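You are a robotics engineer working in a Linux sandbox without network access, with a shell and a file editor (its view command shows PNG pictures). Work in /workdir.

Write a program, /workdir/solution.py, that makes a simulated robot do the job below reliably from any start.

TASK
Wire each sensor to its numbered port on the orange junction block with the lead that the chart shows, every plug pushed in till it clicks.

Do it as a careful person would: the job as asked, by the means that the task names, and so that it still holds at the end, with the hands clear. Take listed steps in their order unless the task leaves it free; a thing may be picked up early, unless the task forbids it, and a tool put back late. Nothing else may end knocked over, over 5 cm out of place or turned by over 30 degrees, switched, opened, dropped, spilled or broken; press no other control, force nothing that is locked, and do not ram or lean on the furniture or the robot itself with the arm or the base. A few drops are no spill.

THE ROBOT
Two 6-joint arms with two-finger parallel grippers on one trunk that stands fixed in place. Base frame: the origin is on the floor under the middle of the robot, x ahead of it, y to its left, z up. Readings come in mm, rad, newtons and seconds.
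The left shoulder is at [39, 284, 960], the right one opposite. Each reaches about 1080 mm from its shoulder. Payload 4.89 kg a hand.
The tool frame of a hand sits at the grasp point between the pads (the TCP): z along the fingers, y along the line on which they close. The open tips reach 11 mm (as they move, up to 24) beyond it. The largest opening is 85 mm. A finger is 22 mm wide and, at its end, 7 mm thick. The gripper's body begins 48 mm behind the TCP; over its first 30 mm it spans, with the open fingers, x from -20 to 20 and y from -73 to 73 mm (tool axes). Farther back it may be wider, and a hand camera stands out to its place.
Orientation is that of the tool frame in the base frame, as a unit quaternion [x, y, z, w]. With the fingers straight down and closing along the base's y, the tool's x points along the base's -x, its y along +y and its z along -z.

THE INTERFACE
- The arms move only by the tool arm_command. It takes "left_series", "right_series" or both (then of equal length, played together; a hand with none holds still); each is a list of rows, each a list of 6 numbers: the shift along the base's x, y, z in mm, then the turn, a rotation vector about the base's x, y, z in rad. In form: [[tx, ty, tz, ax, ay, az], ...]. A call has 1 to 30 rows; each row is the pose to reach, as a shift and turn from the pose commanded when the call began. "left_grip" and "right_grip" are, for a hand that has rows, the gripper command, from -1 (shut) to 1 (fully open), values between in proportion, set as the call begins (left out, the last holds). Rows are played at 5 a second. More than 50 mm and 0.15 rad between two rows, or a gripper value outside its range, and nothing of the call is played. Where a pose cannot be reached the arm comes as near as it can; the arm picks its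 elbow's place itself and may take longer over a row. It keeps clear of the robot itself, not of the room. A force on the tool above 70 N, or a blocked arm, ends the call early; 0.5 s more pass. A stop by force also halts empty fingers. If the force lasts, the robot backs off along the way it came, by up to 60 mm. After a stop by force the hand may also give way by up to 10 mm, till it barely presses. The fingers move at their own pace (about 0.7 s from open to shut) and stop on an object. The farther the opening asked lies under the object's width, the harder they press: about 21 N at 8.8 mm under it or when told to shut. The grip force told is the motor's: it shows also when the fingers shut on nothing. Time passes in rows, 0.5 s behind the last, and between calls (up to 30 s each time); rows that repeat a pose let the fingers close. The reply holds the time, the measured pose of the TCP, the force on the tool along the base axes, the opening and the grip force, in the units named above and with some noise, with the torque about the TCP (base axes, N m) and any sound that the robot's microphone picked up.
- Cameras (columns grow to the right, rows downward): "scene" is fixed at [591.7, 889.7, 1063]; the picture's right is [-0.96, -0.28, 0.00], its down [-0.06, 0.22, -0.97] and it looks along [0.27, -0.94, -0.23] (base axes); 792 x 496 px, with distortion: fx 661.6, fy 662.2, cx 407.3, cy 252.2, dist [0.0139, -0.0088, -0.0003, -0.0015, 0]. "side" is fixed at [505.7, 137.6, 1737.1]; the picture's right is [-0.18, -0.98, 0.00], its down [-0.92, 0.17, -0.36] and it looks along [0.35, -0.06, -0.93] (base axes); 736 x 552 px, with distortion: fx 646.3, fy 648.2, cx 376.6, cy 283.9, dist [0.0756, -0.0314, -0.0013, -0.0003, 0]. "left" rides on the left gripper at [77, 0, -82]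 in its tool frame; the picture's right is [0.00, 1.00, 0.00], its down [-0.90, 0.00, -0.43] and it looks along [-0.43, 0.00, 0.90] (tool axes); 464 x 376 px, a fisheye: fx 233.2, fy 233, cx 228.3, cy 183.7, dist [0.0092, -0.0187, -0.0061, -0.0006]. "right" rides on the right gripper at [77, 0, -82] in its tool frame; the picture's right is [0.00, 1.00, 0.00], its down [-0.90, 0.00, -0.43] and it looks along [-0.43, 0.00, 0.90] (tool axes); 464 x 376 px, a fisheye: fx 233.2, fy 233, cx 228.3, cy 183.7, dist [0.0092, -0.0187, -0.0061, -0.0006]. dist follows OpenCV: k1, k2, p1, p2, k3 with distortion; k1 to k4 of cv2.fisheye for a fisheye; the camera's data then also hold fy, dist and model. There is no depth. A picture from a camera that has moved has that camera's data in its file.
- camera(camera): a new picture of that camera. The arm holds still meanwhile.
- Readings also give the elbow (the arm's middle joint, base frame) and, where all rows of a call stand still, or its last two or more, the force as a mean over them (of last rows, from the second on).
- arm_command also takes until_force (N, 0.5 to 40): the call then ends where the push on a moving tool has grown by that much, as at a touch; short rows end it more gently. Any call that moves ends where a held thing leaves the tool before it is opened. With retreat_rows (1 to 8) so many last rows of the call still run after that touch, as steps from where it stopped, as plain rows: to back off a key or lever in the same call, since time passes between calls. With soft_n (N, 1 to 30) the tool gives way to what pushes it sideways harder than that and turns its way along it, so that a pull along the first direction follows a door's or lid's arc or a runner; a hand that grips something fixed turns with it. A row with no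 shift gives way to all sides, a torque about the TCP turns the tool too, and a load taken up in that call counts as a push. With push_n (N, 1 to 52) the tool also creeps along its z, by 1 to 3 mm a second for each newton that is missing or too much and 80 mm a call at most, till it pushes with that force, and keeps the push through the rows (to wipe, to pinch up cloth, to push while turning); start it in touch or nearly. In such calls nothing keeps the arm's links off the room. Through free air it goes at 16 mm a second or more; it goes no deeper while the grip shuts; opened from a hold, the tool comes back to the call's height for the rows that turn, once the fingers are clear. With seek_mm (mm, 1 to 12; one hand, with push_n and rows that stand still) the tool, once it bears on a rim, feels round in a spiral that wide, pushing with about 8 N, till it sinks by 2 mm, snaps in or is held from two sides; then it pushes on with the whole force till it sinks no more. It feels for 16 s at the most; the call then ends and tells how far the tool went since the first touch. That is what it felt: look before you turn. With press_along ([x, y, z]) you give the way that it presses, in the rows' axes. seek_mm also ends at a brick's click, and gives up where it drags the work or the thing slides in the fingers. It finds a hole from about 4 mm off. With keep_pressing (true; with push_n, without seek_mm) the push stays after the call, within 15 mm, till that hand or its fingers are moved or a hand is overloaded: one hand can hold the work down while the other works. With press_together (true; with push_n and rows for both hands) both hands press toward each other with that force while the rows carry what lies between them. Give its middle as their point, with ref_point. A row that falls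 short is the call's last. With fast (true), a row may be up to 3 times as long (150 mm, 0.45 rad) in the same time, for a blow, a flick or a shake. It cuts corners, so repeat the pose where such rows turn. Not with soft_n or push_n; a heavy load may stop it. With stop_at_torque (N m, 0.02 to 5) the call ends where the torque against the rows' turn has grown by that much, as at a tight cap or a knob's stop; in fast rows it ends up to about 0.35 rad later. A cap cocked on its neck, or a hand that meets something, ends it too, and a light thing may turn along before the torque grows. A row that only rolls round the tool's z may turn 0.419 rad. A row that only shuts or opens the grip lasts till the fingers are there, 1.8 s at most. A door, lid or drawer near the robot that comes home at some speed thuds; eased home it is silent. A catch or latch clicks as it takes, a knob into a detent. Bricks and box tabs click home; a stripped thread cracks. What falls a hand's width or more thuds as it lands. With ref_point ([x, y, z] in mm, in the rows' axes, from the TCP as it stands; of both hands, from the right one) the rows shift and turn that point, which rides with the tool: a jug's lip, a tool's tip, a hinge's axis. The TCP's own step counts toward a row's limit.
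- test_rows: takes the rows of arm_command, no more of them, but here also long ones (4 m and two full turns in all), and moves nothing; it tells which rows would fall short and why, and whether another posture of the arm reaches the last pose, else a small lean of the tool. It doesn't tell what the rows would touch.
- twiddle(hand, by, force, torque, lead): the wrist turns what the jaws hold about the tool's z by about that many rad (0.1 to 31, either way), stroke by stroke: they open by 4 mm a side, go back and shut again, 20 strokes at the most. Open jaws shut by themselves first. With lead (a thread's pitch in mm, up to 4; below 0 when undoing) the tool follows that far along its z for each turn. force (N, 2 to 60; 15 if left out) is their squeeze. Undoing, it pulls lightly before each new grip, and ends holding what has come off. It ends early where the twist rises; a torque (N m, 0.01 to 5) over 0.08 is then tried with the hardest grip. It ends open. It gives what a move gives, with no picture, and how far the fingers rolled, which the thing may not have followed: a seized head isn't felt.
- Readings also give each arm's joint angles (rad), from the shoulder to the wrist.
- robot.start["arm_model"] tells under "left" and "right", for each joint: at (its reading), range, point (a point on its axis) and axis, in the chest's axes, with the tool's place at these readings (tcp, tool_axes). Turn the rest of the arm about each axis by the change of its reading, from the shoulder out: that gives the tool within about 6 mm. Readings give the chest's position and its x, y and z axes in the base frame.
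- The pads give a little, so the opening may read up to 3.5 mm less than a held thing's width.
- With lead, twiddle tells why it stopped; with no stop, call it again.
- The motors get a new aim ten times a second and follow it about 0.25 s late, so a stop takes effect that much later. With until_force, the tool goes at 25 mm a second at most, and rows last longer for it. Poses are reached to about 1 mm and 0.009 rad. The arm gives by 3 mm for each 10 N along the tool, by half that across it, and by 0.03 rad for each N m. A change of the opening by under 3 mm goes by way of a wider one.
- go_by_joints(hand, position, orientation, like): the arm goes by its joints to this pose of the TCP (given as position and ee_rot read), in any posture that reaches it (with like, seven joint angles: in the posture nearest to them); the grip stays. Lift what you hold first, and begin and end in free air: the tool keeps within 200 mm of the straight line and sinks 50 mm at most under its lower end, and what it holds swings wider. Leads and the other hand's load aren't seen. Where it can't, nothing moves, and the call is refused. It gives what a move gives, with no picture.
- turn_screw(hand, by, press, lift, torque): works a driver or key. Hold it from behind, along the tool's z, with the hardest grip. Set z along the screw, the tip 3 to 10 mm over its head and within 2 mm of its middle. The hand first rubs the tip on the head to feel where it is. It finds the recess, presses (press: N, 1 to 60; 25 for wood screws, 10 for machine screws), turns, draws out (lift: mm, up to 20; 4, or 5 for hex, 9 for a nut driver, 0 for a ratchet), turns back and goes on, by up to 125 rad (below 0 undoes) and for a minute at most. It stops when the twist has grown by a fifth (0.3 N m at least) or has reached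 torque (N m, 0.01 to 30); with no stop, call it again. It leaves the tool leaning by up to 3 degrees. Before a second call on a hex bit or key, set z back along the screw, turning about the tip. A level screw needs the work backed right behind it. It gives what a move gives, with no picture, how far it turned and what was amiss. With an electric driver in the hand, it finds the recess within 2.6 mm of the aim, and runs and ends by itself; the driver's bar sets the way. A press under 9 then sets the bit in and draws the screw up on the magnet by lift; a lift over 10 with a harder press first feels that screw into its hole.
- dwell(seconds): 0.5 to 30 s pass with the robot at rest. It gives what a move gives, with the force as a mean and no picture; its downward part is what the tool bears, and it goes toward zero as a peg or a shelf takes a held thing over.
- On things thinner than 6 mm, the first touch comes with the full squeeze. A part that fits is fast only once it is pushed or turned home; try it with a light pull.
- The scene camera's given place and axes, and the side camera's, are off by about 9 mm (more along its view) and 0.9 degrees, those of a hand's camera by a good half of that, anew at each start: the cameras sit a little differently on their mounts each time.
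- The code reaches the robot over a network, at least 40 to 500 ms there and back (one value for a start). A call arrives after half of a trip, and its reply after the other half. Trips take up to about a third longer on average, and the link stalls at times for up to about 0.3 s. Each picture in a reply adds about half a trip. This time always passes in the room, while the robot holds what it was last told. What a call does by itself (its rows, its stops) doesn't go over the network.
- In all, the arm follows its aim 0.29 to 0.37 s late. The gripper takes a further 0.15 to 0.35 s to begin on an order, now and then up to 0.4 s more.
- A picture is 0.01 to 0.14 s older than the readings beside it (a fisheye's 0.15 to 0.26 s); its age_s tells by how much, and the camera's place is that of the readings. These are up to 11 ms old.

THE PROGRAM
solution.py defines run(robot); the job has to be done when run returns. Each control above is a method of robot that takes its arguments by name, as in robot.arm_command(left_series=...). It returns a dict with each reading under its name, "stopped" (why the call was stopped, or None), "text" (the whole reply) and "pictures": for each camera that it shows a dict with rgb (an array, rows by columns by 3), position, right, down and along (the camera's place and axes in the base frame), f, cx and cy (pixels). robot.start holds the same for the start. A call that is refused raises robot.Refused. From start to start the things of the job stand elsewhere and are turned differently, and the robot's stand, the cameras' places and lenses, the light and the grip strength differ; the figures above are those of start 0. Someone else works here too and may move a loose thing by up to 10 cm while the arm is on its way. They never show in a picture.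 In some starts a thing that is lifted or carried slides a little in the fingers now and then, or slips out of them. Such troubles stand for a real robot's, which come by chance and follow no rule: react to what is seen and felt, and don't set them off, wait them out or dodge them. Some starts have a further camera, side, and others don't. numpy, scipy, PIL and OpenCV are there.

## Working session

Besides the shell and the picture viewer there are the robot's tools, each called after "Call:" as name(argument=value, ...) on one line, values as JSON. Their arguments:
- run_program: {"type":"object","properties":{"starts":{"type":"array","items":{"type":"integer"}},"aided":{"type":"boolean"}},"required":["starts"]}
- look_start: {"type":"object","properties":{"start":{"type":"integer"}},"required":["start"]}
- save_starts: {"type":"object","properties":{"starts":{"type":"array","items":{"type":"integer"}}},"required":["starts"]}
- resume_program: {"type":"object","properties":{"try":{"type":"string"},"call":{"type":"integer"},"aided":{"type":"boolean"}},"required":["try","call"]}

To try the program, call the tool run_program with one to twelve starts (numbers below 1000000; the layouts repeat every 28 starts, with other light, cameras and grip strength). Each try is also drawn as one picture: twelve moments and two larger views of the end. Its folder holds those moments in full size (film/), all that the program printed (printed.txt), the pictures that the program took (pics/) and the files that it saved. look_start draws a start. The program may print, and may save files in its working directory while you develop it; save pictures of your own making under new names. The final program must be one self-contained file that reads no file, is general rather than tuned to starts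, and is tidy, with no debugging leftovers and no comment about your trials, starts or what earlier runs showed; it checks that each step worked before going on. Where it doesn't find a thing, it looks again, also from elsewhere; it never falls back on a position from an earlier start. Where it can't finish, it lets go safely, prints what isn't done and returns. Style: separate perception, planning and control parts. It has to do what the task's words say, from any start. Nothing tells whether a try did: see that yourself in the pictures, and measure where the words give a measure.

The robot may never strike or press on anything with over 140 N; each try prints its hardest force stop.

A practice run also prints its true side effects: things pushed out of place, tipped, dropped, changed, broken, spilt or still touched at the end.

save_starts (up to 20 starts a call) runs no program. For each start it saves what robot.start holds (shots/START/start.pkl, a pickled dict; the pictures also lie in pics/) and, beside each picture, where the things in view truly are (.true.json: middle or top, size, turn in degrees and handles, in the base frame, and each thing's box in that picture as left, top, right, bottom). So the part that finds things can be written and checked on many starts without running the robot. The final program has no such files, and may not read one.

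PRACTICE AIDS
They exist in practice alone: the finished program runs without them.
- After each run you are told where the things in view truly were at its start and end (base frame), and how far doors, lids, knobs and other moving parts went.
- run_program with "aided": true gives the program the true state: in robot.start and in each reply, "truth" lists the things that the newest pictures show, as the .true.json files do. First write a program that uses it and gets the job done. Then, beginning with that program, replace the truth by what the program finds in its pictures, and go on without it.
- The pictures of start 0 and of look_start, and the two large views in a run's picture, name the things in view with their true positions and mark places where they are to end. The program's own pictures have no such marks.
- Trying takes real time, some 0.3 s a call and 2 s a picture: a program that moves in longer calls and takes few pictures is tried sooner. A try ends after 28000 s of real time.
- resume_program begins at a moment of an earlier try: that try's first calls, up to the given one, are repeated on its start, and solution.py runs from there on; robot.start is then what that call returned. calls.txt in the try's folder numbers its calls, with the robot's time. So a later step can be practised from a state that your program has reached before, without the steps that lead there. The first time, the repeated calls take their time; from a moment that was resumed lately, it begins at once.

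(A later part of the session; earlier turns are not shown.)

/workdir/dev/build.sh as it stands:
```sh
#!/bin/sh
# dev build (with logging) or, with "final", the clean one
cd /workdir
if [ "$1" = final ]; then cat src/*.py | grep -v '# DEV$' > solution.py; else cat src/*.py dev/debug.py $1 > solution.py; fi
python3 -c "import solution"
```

View /workdir/tmp/a.png

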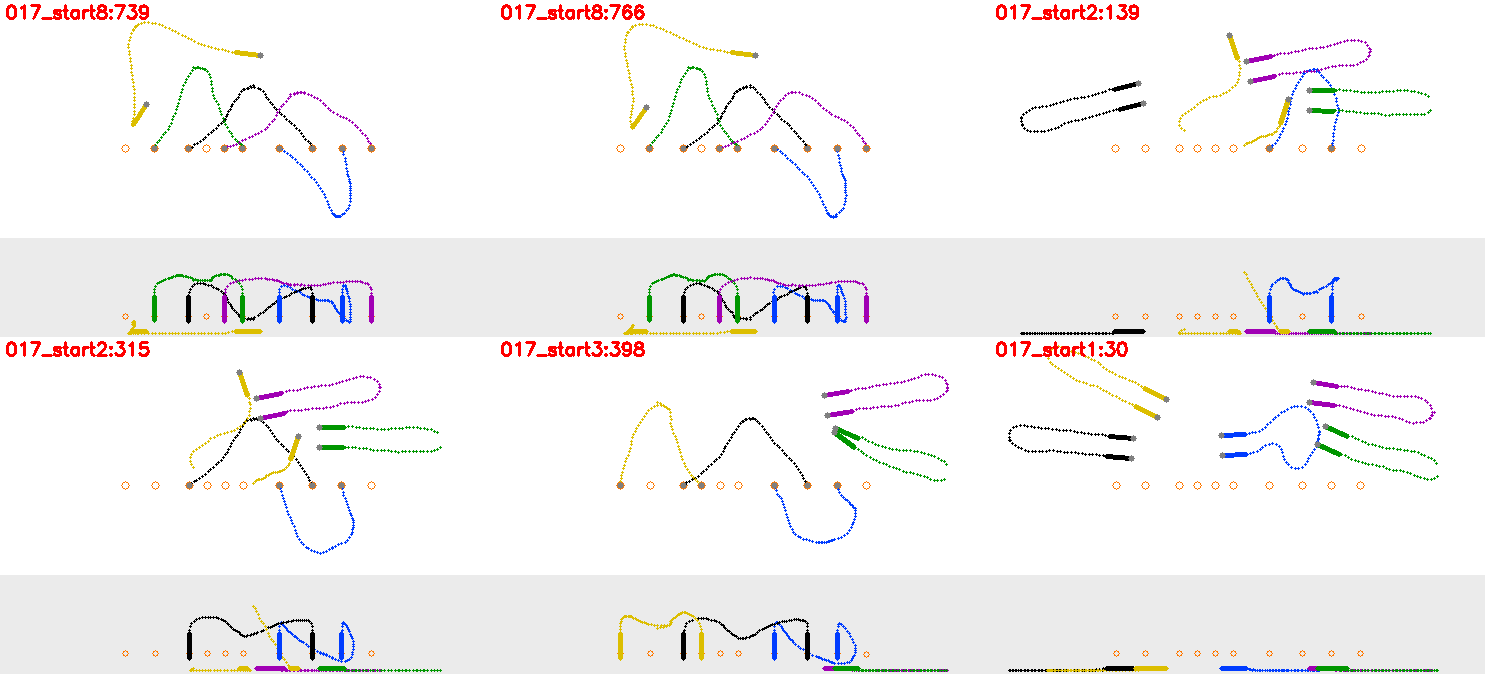

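```bash
cd /workdir; ls; wc -l src/*.py; sh dev/build.sh; (time STOP=17 timeout 500 python3 dev/fake.py 016_start0:135 016_start0:451) 2>&1 | tail -30
```

```text
dev
pics
runs
shots
solution.py
src
start0
tmp
   157 src/00_head.py
   141 src/10_view.py
   192 src/12_panel.py
    90 src/14_chart.py
   351 src/16_plug.py
    92 src/30_kin.py
   583 src/32_plan.py
   100 src/50_arm.py
   381 src/52_job.py
  2087 total
[12 13s] STEP right blu(240,0,50;-180)0.00 FLIP  cost 2.4 at 255 open 26 pitch 126 yaw 0 roll 0
[25 57s] TUG touch [-0.7 -0.1  0.1] [ 739.69 -169.81  977.78]
[57 180s] done 016_start0:135 8.37
[69 13s] STEP left gre(155,66,0;-94)0.69 PLUG IN 20 cost 7.1 at 33 open 24 pitch 45 yaw 11 roll -0 NUDGE
[73 25s] close 0.80 gre(154,67,0;-95)0.70 err [-0.   0.1  0.8] tilt 90/90 ang 1
[75 27s] close 0.82 gre(154,67,0;-95)0.72 err [0.2 0.4 0.8] tilt 90/90 ang 1
[84 54s] TUG touch [-0.1 -0.5 -0.1] [951.52 -54.96 885.45]
[112 156s] PRINT Trying again: the green plug sits badly in the fingers.
[120 191s] TUG touch [-0.1 -0.5 -0.1] [922.14 145.54 985.76]
[156 320s] TUG touch [-0.7 -0.1  0.1] [ 911.05 -103.34 1069.49]
[172 378s] done 016_start0:451 18.63
Trying again: the green plug sits badly in the fingers.

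real	0m27.776s
user	0m27.747s
sys	0m0.310s
```

```bash
cd /workdir; cat src/52_job.py
```

```text
# The cameras' spread, depth and height from the panel's middle, and the hands' lean.
# From the first two places no cable can reach the hands.
SURVEY_PLACES = ((150, -70, 395, 0.2), (180, -300, 300, 0.3), (100, -130, 280, 0.22), (250, -20, 235, 0.3),
                 (120, 30, 225, 0.15), (380, -60, 260, 0.1))

# Turns about the tool's x and y, each with an opening, that tip a cable off the camera, a pad or a knuckle.
FREEING_TRIES = (((0.0, -0.8), 24.0), ((0.0, 0.0), 85.0), ((1.0, 0.0), 24.0), ((-1.0, 0.0), 24.0), ((0.0, 1.0), 24.0),
                 ((0.0, -1.4), 24.0), ((0.7, -0.9), 50.0), ((-0.7, -0.9), 12.0))


class Job:
    """Carries the wiring out step by step."""

    def __init__(self, robot):
        self.arms = Arms(robot)
        self.mounts = {side: np.zeros(6) for side in SIDES}
        self.bench = None
        self.views = []
        self.efforts = defaultdict(Effort)

    # ---- Looking ----

    def go(self, poses, openings=None):
        """Take empty hands to poses, over the cables that are known."""
        arms, ways = self.arms, {side: [pose] for side, pose in poses.items()}
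        if self.bench:
            ways = {side: clear_way([arms.pose(side), *way], self.bench, arms.kinematics[side]) for side, way in ways.items()}
        stopped = arms.move(ways, openings)
        if stopped:
            raise Trouble(f"a move ended early: {stopped}")

    def view(self, side):
        hands = [(self.arms.pose(each), round(self.arms.gap(each))) for each in SIDES]
        return View(self.arms.picture(side), self.mounts[side], hands)

    def look(self, poses):
        self.go(poses, dict.fromkeys(poses, FULL_OPENING))
        return [self.view(side) for side in poses]

    def study_panel(self, attempt):
        """Find the block, then measure its ports and the sensors from several sides."""
        ahead, aside, height = ((620, 0, 1130), (560, 90, 1190), (660, -90, 1160), (500, 0, 1230))[attempt]
        views = self.look({side: camera_pose(np.array([ahead, aside + 150 * OUTWARD[side], height]), AHEAD, 0.1)
                           for side in SIDES})
        block = find_block(views)

        def look_at_block(spread, swing, slant, distance):
            return self.look({side: aimed_pose(block.place - OUTWARD[side] * spread * block.axes[:, 0],
                                               turn(OUTWARD[side] * swing * UP) @ block.axes[:, 1],
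                                               slant + 0.05 * attempt, distance + 10 * attempt) for side in SIDES})

        views += look_at_block(120, 0.0, 0.15, 260)
        ports = find_ports(views, block)
        block = row_pose(ports)
        for place in ((160, -0.8, 0.55, 190), (170, 0.0, 0.65, 175), (150, 1.3, -0.2, 185)):
            views += look_at_block(*place)
        for mount in self.mounts.values():
            mount[:] = 0.0
        return measure_panel(views, list(self.mounts.values()), ports)

    def study_chart(self, panel, attempt):
        aside, distance = ((150, 390), (260, 420), (0, 420), (-180, 440), (120, 480))[attempt]
        return read_chart(self.look({
            side: aimed_pose(panel.block.to_base(np.array([aside - 100 * OUTWARD[side], 370, 110])),
                             panel.away, 1.15, distance) for side in SIDES}), panel)

    def study(self):
        panel = first_success(self.study_panel, 4)
        chart = first_success(lambda attempt: self.study_chart(panel, attempt), 5)
        self.bench = Bench(panel, chart)

    def survey(self):
        """Check the seated plugs, find the loose ones and trace the cables. While a plug is missing, look further."""
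        bench, self.views = self.bench, []
        for count, place in enumerate(SURVEY_PLACES, 1):
            self.views += self.look(survey_poses(bench.panel, *place))
            if count == 2:
                bench.loose = []
                bench.trace_cables(self.views)
            if count < 4:
                continue
            if count == 4:
                bench.check_seats(self.views, self.arms.tugged)
                self.arms.tugged = False
            wanted = {wire.colour: len(bench.open_sockets(wire)) for wire in bench.chart.wires}
            bench.loose = [plug for colour, number in wanted.items() if number
                           for plug in find_plugs(self.views, colour, bench)[:number]
                           if plug.likeness > SURE or not self.efforts[colour].failures]
            if sum(plug.likeness > SURE for plug in bench.loose) == sum(wanted.values()):
                break
        bench.trace_cables(self.views)
        DEBUG_SURVEY(self)  # DEV

    # ---- Taking a plug ----

    def follow(self, side, plug):
        """Look closely at a loose plug and bring its place up to date. Returns whether it had moved."""
        def likeness(candidate):
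            return plug_likeness(close, plug_maps(close, plug.colour), candidate.middle[None], candidate.axis[None],
                                 shown_weights(close, candidate))[0]

        bench, close = self.bench, self.view(side)
        seen = fit_plug([*self.views, close], plug, bench.plug_height)
        others = [other for other in find_plugs([close], plug.colour, bench)
                  if np.linalg.norm(other.middle - plug.middle) < 30 and other.axis @ plug.axis > 0.5]
        moved = bool(others) and likeness(others[0]) > likeness(seen) + 0.12
        seen = others[0] if moved else seen
        DEBUG_PLUG(self, f"close {likeness(seen):.2f}" + " MOVED" * int(moved), seen)  # DEV
        if likeness(seen) < 0.33:
            raise Trouble(f"the {plug.colour} plug is not where it was")
        self.views = [close] if moved else [*self.views, close]
        plug.middle, plug.axis = seen.middle, seen.axis
        return moved

    def approach(self, step):
        """Bring the open fingers just above a plug or cable. Returns the grip for where it lies now."""
        arms, bench, grip, side = self.arms, self.bench, step.grip, step.grip.side
        arm, loose = {side: arms.kinematics[side]}, grip.plug in bench.loose
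        self.go({side: rising_pose(arms.pose(side), bench.panel),
                 other_side(side): parking_pose(other_side(side), bench.panel)})
        self.go({side: Pose(rising_pose(grip.way[0], bench.panel).place, grip.way[0].axes)},
                {side: 45.0 if loose else grip.opening})
        arms.move({side: [grip.way[0].shifted(75 * UP)]}, step=20)
        for height in (25, 20):
            if loose and (self.follow(side, step.plug) or grip is step.grip):
                grip = best_grip(step.plug, FOR_PLUGGING if step.action == PLUG_IN else FOR_LIFTING, bench, arm, 9.5)
            if grip is None:
                raise Trouble(f"there is no room to take the {step.plug.colour} plug")
            arms.move({side: [grip.way[0].shifted(height * UP)]}, {side: grip.opening}, step=10, until_force=6)
        DEBUG_GRIP(self, grip)  # DEV
        return grip

    def take(self, grip):
        """Close the fingers on a plug or its cable. Returns the plug in the tool frame."""
        arms, side, goal = self.arms, grip.side, grip.way[-1]
        for pose in grip.way:
            if arms.move({side: [pose]}, step=4, until_force=4):
                arms.move({side: [pose]}, step=2, until_force=4)
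            DEBUG("landed", arms.pose(side).place - pose.place, arms.force(side))  # DEV
            if arms.pose(side).place[2] - pose.place[2] > 3.0:
                raise Trouble(f"the fingers met something beside the {grip.plug.colour} plug")
        arms.grip(side, 0.0)
        DEBUG("gap", arms.gap(side), arms.readings[side + "_gripper_force"], arms.force(side))  # DEV
        if not self.holds(side) or abs(arms.gap(side) - 2 * radius_at(grip.from_tip)) > 2.8:
            raise Trouble(f"the fingers stopped {arms.gap(side):.1f} mm apart at the {grip.plug.colour} lead")
        held = grip.held.to_base(goal).from_base(arms.pose(side))
        arms.relax(side)
        return Plug(held.colour, held.middle * [1, 0, 1], unit(held.axis * [1, 0, 1]))

    def holds(self, side):
        return 1.5 < self.arms.gap(side) < RELEASE_OPENING - 4 and self.arms.squeeze(side) > 8

    def carry(self, side, way):
        """Follow a way with a lead in the hand. Where something holds it up, go back a little and try higher."""
        arms = self.arms
        for _ in range(3):
            start = arms.pose(side)
            stopped = arms.ease(side, way, step=3.5)
            if not self.holds(side):
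                raise Slip(f"the lead has slipped out of the {side} hand")
            if not stopped:
                return
            way = [start, *way]
            passed = np.argmin([np.linalg.norm(pose.place - arms.pose(side).place) for pose in way])
            way = way[max(0, passed - 2):]
            arms.move({side: way[:1]}, step=10)
            way = [*(pose.shifted(35 * UP) for pose in way), way[-1]]
        raise Trouble(f"the {side} hand was held up")

    def lay_down(self, grip, held, socket):
        """Put the held plug on a free spot of the table or, failing that, lower it where it is."""
        arms, bench, side = self.arms, self.bench, grip.side
        goal = laying_pose(held, grip, arms.pose(side), socket, bench, arms.kinematics)
        try:
            if goal is None:
                raise Trouble(f"there is no free spot for the {held.colour} plug")
            DEBUG_PLUG(self, "lay", held.to_base(goal))  # DEV
            self.carry(side, laying_way(held, grip, arms.pose(side), goal, bench, arms.kinematics[side]))
        except Trouble:
            if self.holds(side):
                arms.ease(side, sinking_way(held, arms.pose(side), bench, arms.kinematics[side]))
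            raise
        arms.move({side: [goal]}, step=4, until_force=3)

    # ---- Plugging in ----

    def inspect(self, side, held):
        """See how the plug lies in the fingers now."""
        arms, watcher = self.arms, other_side(side)
        pose = watching_pose(watcher, held.to_base(arms.pose(side)).middle, self.bench, arms.kinematics[watcher])
        above = Pose(rising_pose(pose, self.bench.panel).place, pose.axes)
        self.go({watcher: above}, {watcher: 40.0})
        arms.ease(watcher, [pose], step=5.0)
        seen = fit_held_plug(self.view(side), self.view(watcher), arms.pose(side), held)
        DEBUG_HELD(self, side, held, seen)  # DEV
        if arms.ease(watcher, [above], step=3.5):
            self.withdraw(watcher, 0.0)
        self.go({watcher: parking_pose(watcher, self.bench.panel)})
        if seen.likeness < 0.38 or abs(seen.axis[1]) > 0.2:
            raise Trouble(f"the {held.colour} plug sits badly in the fingers")
        return seen

    def push(self, side, force, rows=12, **options):
        """Press straight down. Returns whether that made a click."""
        self.arms.play({side: [self.arms.pose(side)] * rows}, push_n=force, press_along=[0, 0, -1], **options)
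        return self.arms.heard("snap", "click")

    def press_home(self, side, held, socket, heading, sweep):
        """Lower the plug into its socket and push till it clicks. Returns whether it did.

        With a sweep the pin comes in from that side, which pushes a cable off the socket."""
        arms = self.arms

        def lower(height, aside=0.0, **options):
            arms.move({side: [plugging_pose(held, socket + height * UP + aside, heading)]}, **options)

        def depth():
            return socket[2] - held.to_base(arms.pose(side)).tip[2]

        arms.sounds.clear()
        lower(25, sweep, step=12)
        lower(3, sweep, step=4, until_force=5)
        DEBUG("low", held.to_base(arms.pose(side)).tip - socket, arms.force(side))  # DEV
        if depth() < -9:
            return False
        lower(2.5, step=3, until_force=5)
        lower(-6, step=2, until_force=4)
        DEBUG("touch", held.to_base(arms.pose(side)).tip - socket, arms.force(side))  # DEV
        if depth() < -3.5 or not self.holds(side):
            return False
        clicked = self.push(side, 14)
        DEBUG("push", depth(), arms.force(side), arms.sounds)  # DEV
        if not clicked and depth() < 3 and self.holds(side):
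            clicked = self.push(side, 20, rows=3, seek_mm=5)
            DEBUG("seek", arms.readings.get(f"the {side} tool went since the first touch"), depth(), arms.sounds)  # DEV
        for force in (21, 29):
            if not clicked and 2 < depth() < 14 and self.holds(side):
                clicked = self.push(side, force, rows=8)
                DEBUG("push", force, depth(), arms.force(side), arms.sounds)  # DEV
        return clicked

    def plug_in(self, grip, held, socket):
        """Take the held plug to its socket and click it in. If that fails, lay it down again."""
        arms, bench, side = self.arms, self.bench, grip.side
        arm, seat = arms.kinematics[side], seated_plug(held.colour, socket)

        def heading_for(hold):
            heading = plugging_heading(hold, seat, bench, arm)
            if heading is None:
                raise Trouble(f"the {hold.colour} plug cannot be put in as it is held")
            return heading

        try:
            self.carry(side, carrying_way(held, grip, arms.pose(side), socket, heading_for(held), bench, arm))
            for sweep in (0.0, -16.0, 16.0):
                held = self.inspect(side, held)
                heading = heading_for(held)
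                if self.press_home(side, held, socket, heading, sweep * bench.panel.away):
                    bench.seated.append(seat)
                    return
                arms.relax(side)
                self.carry(side, [plugging_pose(held, socket + 60 * UP, heading)])
            raise Trouble(f"the {held.colour} plug did not click")
        except Trouble:
            if self.holds(side):
                self.lay_down(grip, held, socket)
            raise

    def withdraw(self, side, back):
        """Draw a hand back along itself and up out of the cables. If one clings to it, tip it off in several ways."""
        arms, panel = self.arms, self.bench.panel
        pose = arms.pose(side).shifted(-back * arms.pose(side).axes[:, 2])
        if not arms.ease(side, [pose, rising_pose(pose, panel)]):
            return
        for tilt, opening in FREEING_TRIES:
            DEBUG_LOOK(self)  # DEV
            slack, *rise = freeing_way(arms.pose(side), tilt, panel)
            arms.ease(side, [slack], step=2.0, tug=4.0)
            arms.grip(side, opening)
            if not arms.ease(side, [Pose(level(arms.pose(side).place) + each.place * UP, each.axes) for each in rise],
                             step=1.8, tug=2.8):
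                return
        raise Trouble(f"a cable clings to the {side} hand")

    def shed(self, side):
        """Tip a hand to all sides over the table, so that a loose lead that hangs on it slides off."""
        panel = self.bench.panel
        poses = survey_poses(panel, 200, -30, 300, 0.0)
        self.go({side: poses[side], other_side(side): parking_pose(other_side(side), panel)})
        for tilt, opening in FREEING_TRIES:
            self.go({side: tipped_pose(poses[side], tilt, panel)}, {side: opening})

    def let_go(self, side, back=30.0):
        self.arms.relax(side)
        self.arms.grip(side, max(RELEASE_OPENING, self.arms.gap(side)))
        self.withdraw(side, back)

    def do(self, step):
        arms, bench, side, effort = self.arms, self.bench, step.grip.side, self.efforts[step.plug.colour]
        effort.steps += step.action != PRESS
        try:
            grip = self.approach(step)
            held = self.take(grip)
            bench.loose = [plug for plug in bench.loose if plug is not step.plug]
            if step.action == PLUG_IN:
                self.plug_in(grip, held, step.socket)
                effort.steps = 0
            elif step.action == PRESS:
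                self.push(side, 21)
                bench.strained.remove(step.plug)
            elif step.action == LAY_DOWN:
                if step.plug not in bench.seated and is_fenced(step.plug, step.plug.middle, bench):
                    self.carry(side, drawing_way(held, grip, arms.pose(side), bench, arms.kinematics[side]))
                self.lay_down(grip, held, step.socket)
            else:
                arms.ease(side, flipping_way(step.plug, grip.from_tip, held, arms.pose(side), bench))
            effort.failures = 0
        except Trouble as trouble:
            print(f"Trying again: {trouble}.")
            effort.failures += not isinstance(trouble, Slip)
        self.let_go(side, 100.0 if step.action == FLIP else 30.0)

    def wire_all(self):
        """Look and act in turn, till nothing is left that can be done."""
        step, missing = None, 0
        for _ in range(MOST_STEPS):
            try:
                self.survey()
                if step and self.bench.missing > missing:
                    DEBUG("NOTE", "SHED")  # DEV
                    self.shed(step.grip.side)
                    self.survey()
                step, missing = next_step(self.bench, self.arms.kinematics, self.efforts), self.bench.missing
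                if step is None:
                    return
                DEBUG_STEP(self, step)  # DEV
                self.do(step)
            except Trouble as trouble:
                print(f"Going on: {trouble}.")

    def stand_back(self):
        """Leave both hands open and clear of the work."""
        for side in SIDES:
            self.let_go(side, 0.0)

    def unfinished(self):
        """The colours of the leads that are not known to be home at both ends."""
        return [wire.colour for wire in self.bench.chart.wires
                if self.bench.open_sockets(wire) or any(plug.colour == wire.colour for plug in self.bench.strained)]


def other_side(side):
    return SIDES[side == "left"]


def first_success(action, attempts):
    """The result of the first numbered attempt at an action that meets no trouble."""
    for attempt in range(attempts - 1):
        try:
            return action(attempt)
        except Trouble as trouble:
            print(f"Looking again: {trouble}.")
    return action(attempts - 1)


def run(robot):
    job = Job(robot)
    DEBUG_START(job)  # DEV
    try:
        job.study()
        job.wire_all()
        job.stand_back()
    except Trouble as trouble:
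        print(f"Giving up: {trouble}.")
    DEBUG_END(job)  # DEV
    if job.bench is None:
        print("No sensor is wired.")
    elif job.unfinished():
        print(f"These leads are not wired: {', '.join(job.unfinished())}.")
    else:
        print("Every sensor is wired.")
```

```bash
cd /workdir; cat src/00_head.py src/10_view.py; cat dev/build.sh
```

```text
"""Wire each sensor to the port that the chart gives it.

Perception  calibrates the hand cameras on the sockets, reads the chart, finds plugs and cables.
Planning    chooses the next plug, a grip for it and the poses that take it to its socket.
Control     moves the arms and checks every step.

Lengths are in mm and angles in rad, in the base frame unless a name says otherwise.
"""
from collections import defaultdict
from dataclasses import dataclass, field
from functools import lru_cache, partial
from itertools import permutations, product

import cv2
import numpy as np
from scipy import ndimage
from scipy.optimize import least_squares, linear_sum_assignment
from scipy.spatial import cKDTree
from scipy.spatial.transform import Rotation

SIDES = ("left", "right")
OUTWARD = {"left": 1.0, "right": -1.0}
AHEAD, LEFTWARD, UP = np.eye(3)

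# A plug, measured back from its tip: black pin, metal nut, coloured body, strain relief.
PIN_END, NUT_END, BODY_END, PLUG_LENGTH = 10.0, 24.0, 44.5, 55.0
PIN_RADIUS, PLUG_RADIUS, CABLE_RADIUS = 4.0, 7.0, 2.5
CABLE_LENGTH = 480.0

# The junction block and the sensors.
BLOCK_LENGTH = 250.0
SOCKET_HEIGHT = 40.0
LABEL_TO_PORT = 23.0

# The room that the chart takes up, from the middle of its number fields.
CHART_MIDDLE, CHART_HALF_SIZE = np.array([-165.0, 25.0, -40.0]), np.array([220.0, 160.0, 40.0])

# The hand, in its tool frame.
CAMERA_PLACE, CAMERA_BODY, PALM = np.array([[77.0, 0.0, -82.0], [83.0, 0.0, -94.0], [0.0, 0.0, -90.0]])
FINGER_TIP, PAD_HALF_WIDTH, FULL_OPENING = 23.5, 11.0, 85.0

# How the work is done.
GRIP_SPOT = 33.0
RELEASE_OPENING = 24.0
SLACK_SHARE = 0.8
FREE_HEIGHT = 315.0
MOST_STEPS = 32


class Trouble(Exception):
    """A step did not work."""


class Slip(Trouble):
    """A lead has slipped out of the fingers."""


def unit(v):
    v = np.asarray(v, float)
    return v / (np.linalg.norm(v, axis=-1, keepdims=True) + 1e-12)


def level(v):
    """The horizontal part of a vector."""
    return np.asarray(v, float) * [1.0, 1.0, 0.0]


def turn(rotation_vector):
    return Rotation.from_rotvec(rotation_vector).as_matrix()


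def turn_between(start_axes, end_axes):
    return Rotation.from_matrix(end_axes @ start_axes.T).as_rotvec()


def angle_between(a, b):
    return float(np.arccos(np.clip(unit(a) @ unit(b), -1.0, 1.0)))


def frame(z, x_hint):
    """Axes (as columns) with the given z, and with x as near to the hint as can be."""
    z = unit(z)
    x = unit(x_hint - z * (x_hint @ z))
    return np.column_stack([x, np.cross(z, x), z])


def joined(clouds):
    return np.vstack([np.empty((0, 3)), *(np.reshape(cloud, (-1, 3)) for cloud in clouds)])


def ramp(value, zero_at, one_at):
    return np.clip((value - zero_at) / (one_at - zero_at), 0.0, 1.0)


@dataclass
class Pose:
    place: np.ndarray
    axes: np.ndarray

    def shifted(self, by):
        return Pose(self.place + by, self.axes)

    def turned(self, rotation_vector, pivot):
        rotation = turn(rotation_vector)
        return Pose(pivot + rotation @ (self.place - pivot), rotation @ self.axes)

    def to_base(self, points):
        return points @ self.axes.T + self.place

    def from_base(self, points):
        return (points - self.place) @ self.axes


@dataclass
class Box:
    pose: Pose
    half: np.ndarray

    def corners(self, margin=0.0):
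        return self.pose.to_base(np.array(list(product((-1, 1), repeat=3))) * (self.half + margin))

    def distance(self, points):
        """Distance of points from the box, below zero inside."""
        beyond = np.moveaxis(np.abs(self.pose.from_base(points)) - self.half, -1, 0).copy()
        return np.linalg.norm(np.maximum(beyond, 0.0), axis=0) + np.minimum(beyond.max(axis=0), 0.0)


@lru_cache(maxsize=None)
def hand_boxes(opening):
    """The hand's shape in its tool frame. The first two boxes are the fingertips."""
    def box(centre, half, rotation=(0.0, 0.0, 0.0)):
        return Box(Pose(np.array(centre, float), turn(rotation)), np.array(half, float))

    inner = opening / 2
    tip = FINGER_TIP - (inner - 7.0) ** 2 / 100
    swing = np.arcsin((inner - 7.0) / 57)
    boxes = [box((0, s * (inner + 3.7), tip - 19), (PAD_HALF_WIDTH, 3.7, 19)) for s in (-1, 1)]
    for s in (-1, 1):
        boxes += [box((0, s * (inner + 16), tip - 44), (14, 16, 7)),
                  box((0, s * (inner / 2 + 9), tip / 2 - 66), (19, 6, 28), (-s * swing, 0, 0)),
                  box((0, s * (0.58 * inner + 40), 0.4 * tip - 0.4 * inner - 47), (14, 7, 32),
                      (s * (0.66 - 0.017 * inner), 0, 0))]
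    return boxes + [box((0, 0, -71), (13, 40, 23)),
                    box((0, 0, -186), (30, 38, 96)),
                    box((0, 0, -186), (38, 30, 96)),
                    box((-43, 0, -94), (13, 18, 18)),
                    box(CAMERA_BODY, (15, 15, 13), (0, -0.445, 0)),
                    box((54, 0, -109), (19, 6, 5), (0, -0.445, 0))]


@lru_cache(maxsize=None)
def hand_points(opening):
    """Points all over the hand, in its tool frame."""
    steps = np.array(list(product((-1, 1), (-1, 1), (-1, 0, 1))))
    return joined(box.pose.to_base(steps * box.half) for box in hand_boxes(opening))


# ======================================================================================
# Perception
# ======================================================================================

# Middle and half width of each colour's hue, in degrees.
HUES = {"red": (0, 11), "orange": (23, 13), "yellow": (52, 15), "green": (130, 45),
        "blue": (218, 26), "purple": (280, 34)}


def hue_and_saturation(rgb):
    hsv = cv2.cvtColor(np.asarray(rgb, np.float32).reshape(-1, 1, 3), cv2.COLOR_RGB2HSV)
    return hsv[:, 0, 0].reshape(np.shape(rgb)[:-1]), hsv[:, 0, 1].reshape(np.shape(rgb)[:-1])


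def hue_distance(hue, colour):
    middle, half_width = HUES[colour]
    return np.abs((hue - middle + 180) % 360 - 180) / half_width


def colour_name(rgb):
    """The name of one colour, given relative to white."""
    hue, saturation = hue_and_saturation(rgb)
    if saturation > 0.35 and np.ptp(rgb) > 0.13:
        return min(HUES, key=lambda colour: hue_distance(hue, colour))
    return "black" if max(rgb) < 0.4 else "grey"


class View:
    """A picture of a hand camera. `mount` is that camera's offset from its given place and axes."""

    def __init__(self, picture, mount, hands):
        self.mount = mount
        left, _, right = np.linalg.svd(np.column_stack([picture[k] for k in ("right", "down", "along")]))
        self.given = Pose(np.array(picture["position"], float), left @ right)
        self.focal = np.array([picture["f"], picture["fy"]])
        self.middle = np.array([picture["cx"], picture["cy"]])
        self.distortion = np.append(np.array(picture["dist"])[3::-1], 1.0)
        self.clear = self._clear_mask(picture["rgb"].shape[:2], hands)
        self.rgb = self._balanced(np.asarray(picture["rgb"], np.float32))
        self._maps = {}

    @property
    def pose(self):
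        return Pose(self.given.to_base(self.mount[:3]), self.given.axes @ turn(self.mount[3:]))

    def project(self, points):
        local = self.pose.from_base(points)
        off_axis = np.hypot(local[..., 0], local[..., 1]) + 1e-9
        angle = np.minimum(np.arctan2(off_axis, local[..., 2]), 1.35)
        radius = angle * np.polyval(self.distortion, angle * angle)
        return local[..., :2] * (radius / off_axis)[..., None] * self.focal + self.middle

    def rays(self, pixels):
        flat = (np.asarray(pixels, float) - self.middle) / self.focal
        radius = angle = np.linalg.norm(flat, axis=-1, keepdims=True) + 1e-9
        for _ in range(8):
            angle = radius / np.polyval(self.distortion, angle * angle)
        return np.concatenate([flat * np.sin(angle) / radius, np.cos(angle)], axis=-1) @ self.pose.axes.T

    def at_height(self, pixels, height):
        rays, place = self.rays(pixels), self.pose.place
        return place + rays * ((height - place[2]) / np.minimum(rays[..., 2], -0.05))[..., None]

    def sample(self, image, points):
        """The image's values where the points appear; zero outside the picture."""
        pixels = self.project(points).astype(np.float32)
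        grid = pixels.reshape(-1, pixels.shape[-2] if pixels.ndim > 1 else 1, 2)
        return cv2.remap(image, grid, None, cv2.INTER_LINEAR).reshape(pixels.shape[:-1] + image.shape[2:])

    def shows(self, points):
        return self.sample(self.clear, points) > 0.5

    def colour_map(self, colour):
        """How much each pixel has of a colour, from 0 to 1."""
        if colour not in self._maps:
            value, chroma = self.rgb.max(axis=2), np.ptp(self.rgb, axis=2)
            strength = chroma / (value + 0.3)
            if colour in HUES:
                strength *= ramp(hue_distance(hue_and_saturation(self.rgb)[0], colour), 1.25, 0.8)
                amount = ramp(strength / np.maximum(cv2.dilate(strength, np.ones((9, 9))), 0.33), 0.2, 0.75)
            else:
                around = cv2.blur(cv2.dilate(np.minimum(value, 1.0), np.ones((31, 31))), (31, 31))
                amount = ramp(value / (around + 0.05), 0.56, 0.2) * ramp(strength, 0.26, 0.13)
            self._maps[colour] = amount.astype(np.float32)
        return self._maps[colour]

    def blank(self, mask, points):
        """Set a mask to zero within the outline of some points."""
        cv2.fillConvexPoly(mask, cv2.convexHull(np.rint(self.project(points)).astype(np.int32)), 0)

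    def blobs(self, colour, smallest):
        """The pixels of each patch of a colour."""
        mask = self.colour_map(colour) * self.clear > 0.6
        labels, count = ndimage.label(ndimage.binary_closing(mask, np.ones((1, 9))))
        sizes = np.bincount(labels.ravel())
        return [np.argwhere(labels == i)[:, ::-1] for i in range(1, count + 1) if sizes[i] >= smallest]

    def _clear_mask(self, shape, hands):
        """One where the picture shows the room, zero on the hands and outside the lens's circle."""
        rows, columns = np.indices(shape)
        radius = np.hypot(columns - self.middle[0], rows - self.middle[1]) / self.focal[0]
        mask = (radius < 1.06).astype(np.float32)
        for pose, opening in hands:
            for box in hand_boxes(opening):
                corners = pose.to_base(box.corners())
                outline = (corners[:, None] + corners[None]).reshape(-1, 3) / 2
                outline = outline[unit(self.pose.from_base(outline))[:, 2] > 0.25]
                if len(outline) > 2 and box.distance(pose.from_base(self.given.place)) > 25:
                    self.blank(mask, outline)
        return cv2.erode(mask, np.ones((5, 5)))

    def _balanced(self, rgb):
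        """Colours relative to the pale table and floor that fill most of each picture."""
        pixels = rgb[self.clear > 0]
        value = pixels.max(axis=1)
        pale = (value > np.percentile(value, 40)) & (np.ptp(pixels, axis=1) < 0.3 * value)
        return rgb / (np.median(pixels[pale] if pale.any() else pixels, axis=0) + 1e-3)


def triangulate(sightings):
    """The point nearest to the rays of (view, pixel) pairs."""
    matrix, vector = np.zeros((3, 3)), np.zeros(3)
    for view, pixel in sightings:
        ray = view.rays(pixel)
        across = np.eye(3) - np.outer(ray, ray)
        matrix += across
        vector += across @ view.pose.place
    return np.linalg.lstsq(matrix, vector, rcond=None)[0]


def plane_grid(pose, xs, ys):
    """Points of a pose's x-y plane, as rows along x."""
    return pose.place + np.asarray(xs)[None, :, None] * pose.axes[:, 0] + np.asarray(ys)[:, None, None] * pose.axes[:, 1]


def peaks(score, spacing, lowest):
    """Rows and columns of a score's local maxima, the best first."""
    found = np.argwhere((score == ndimage.maximum_filter(score, spacing)) & (score > lowest))
    return found[np.argsort(-score[tuple(found.T)])]


#!/bin/sh
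# dev build (with logging) or, with "final", the clean one
cd /workdir
if [ "$1" = final ]; then cat src/*.py | grep -v '# DEV$' > solution.py; else cat src/*.py dev/debug.py $1 > solution.py; fi
python3 -c "import solution"
```

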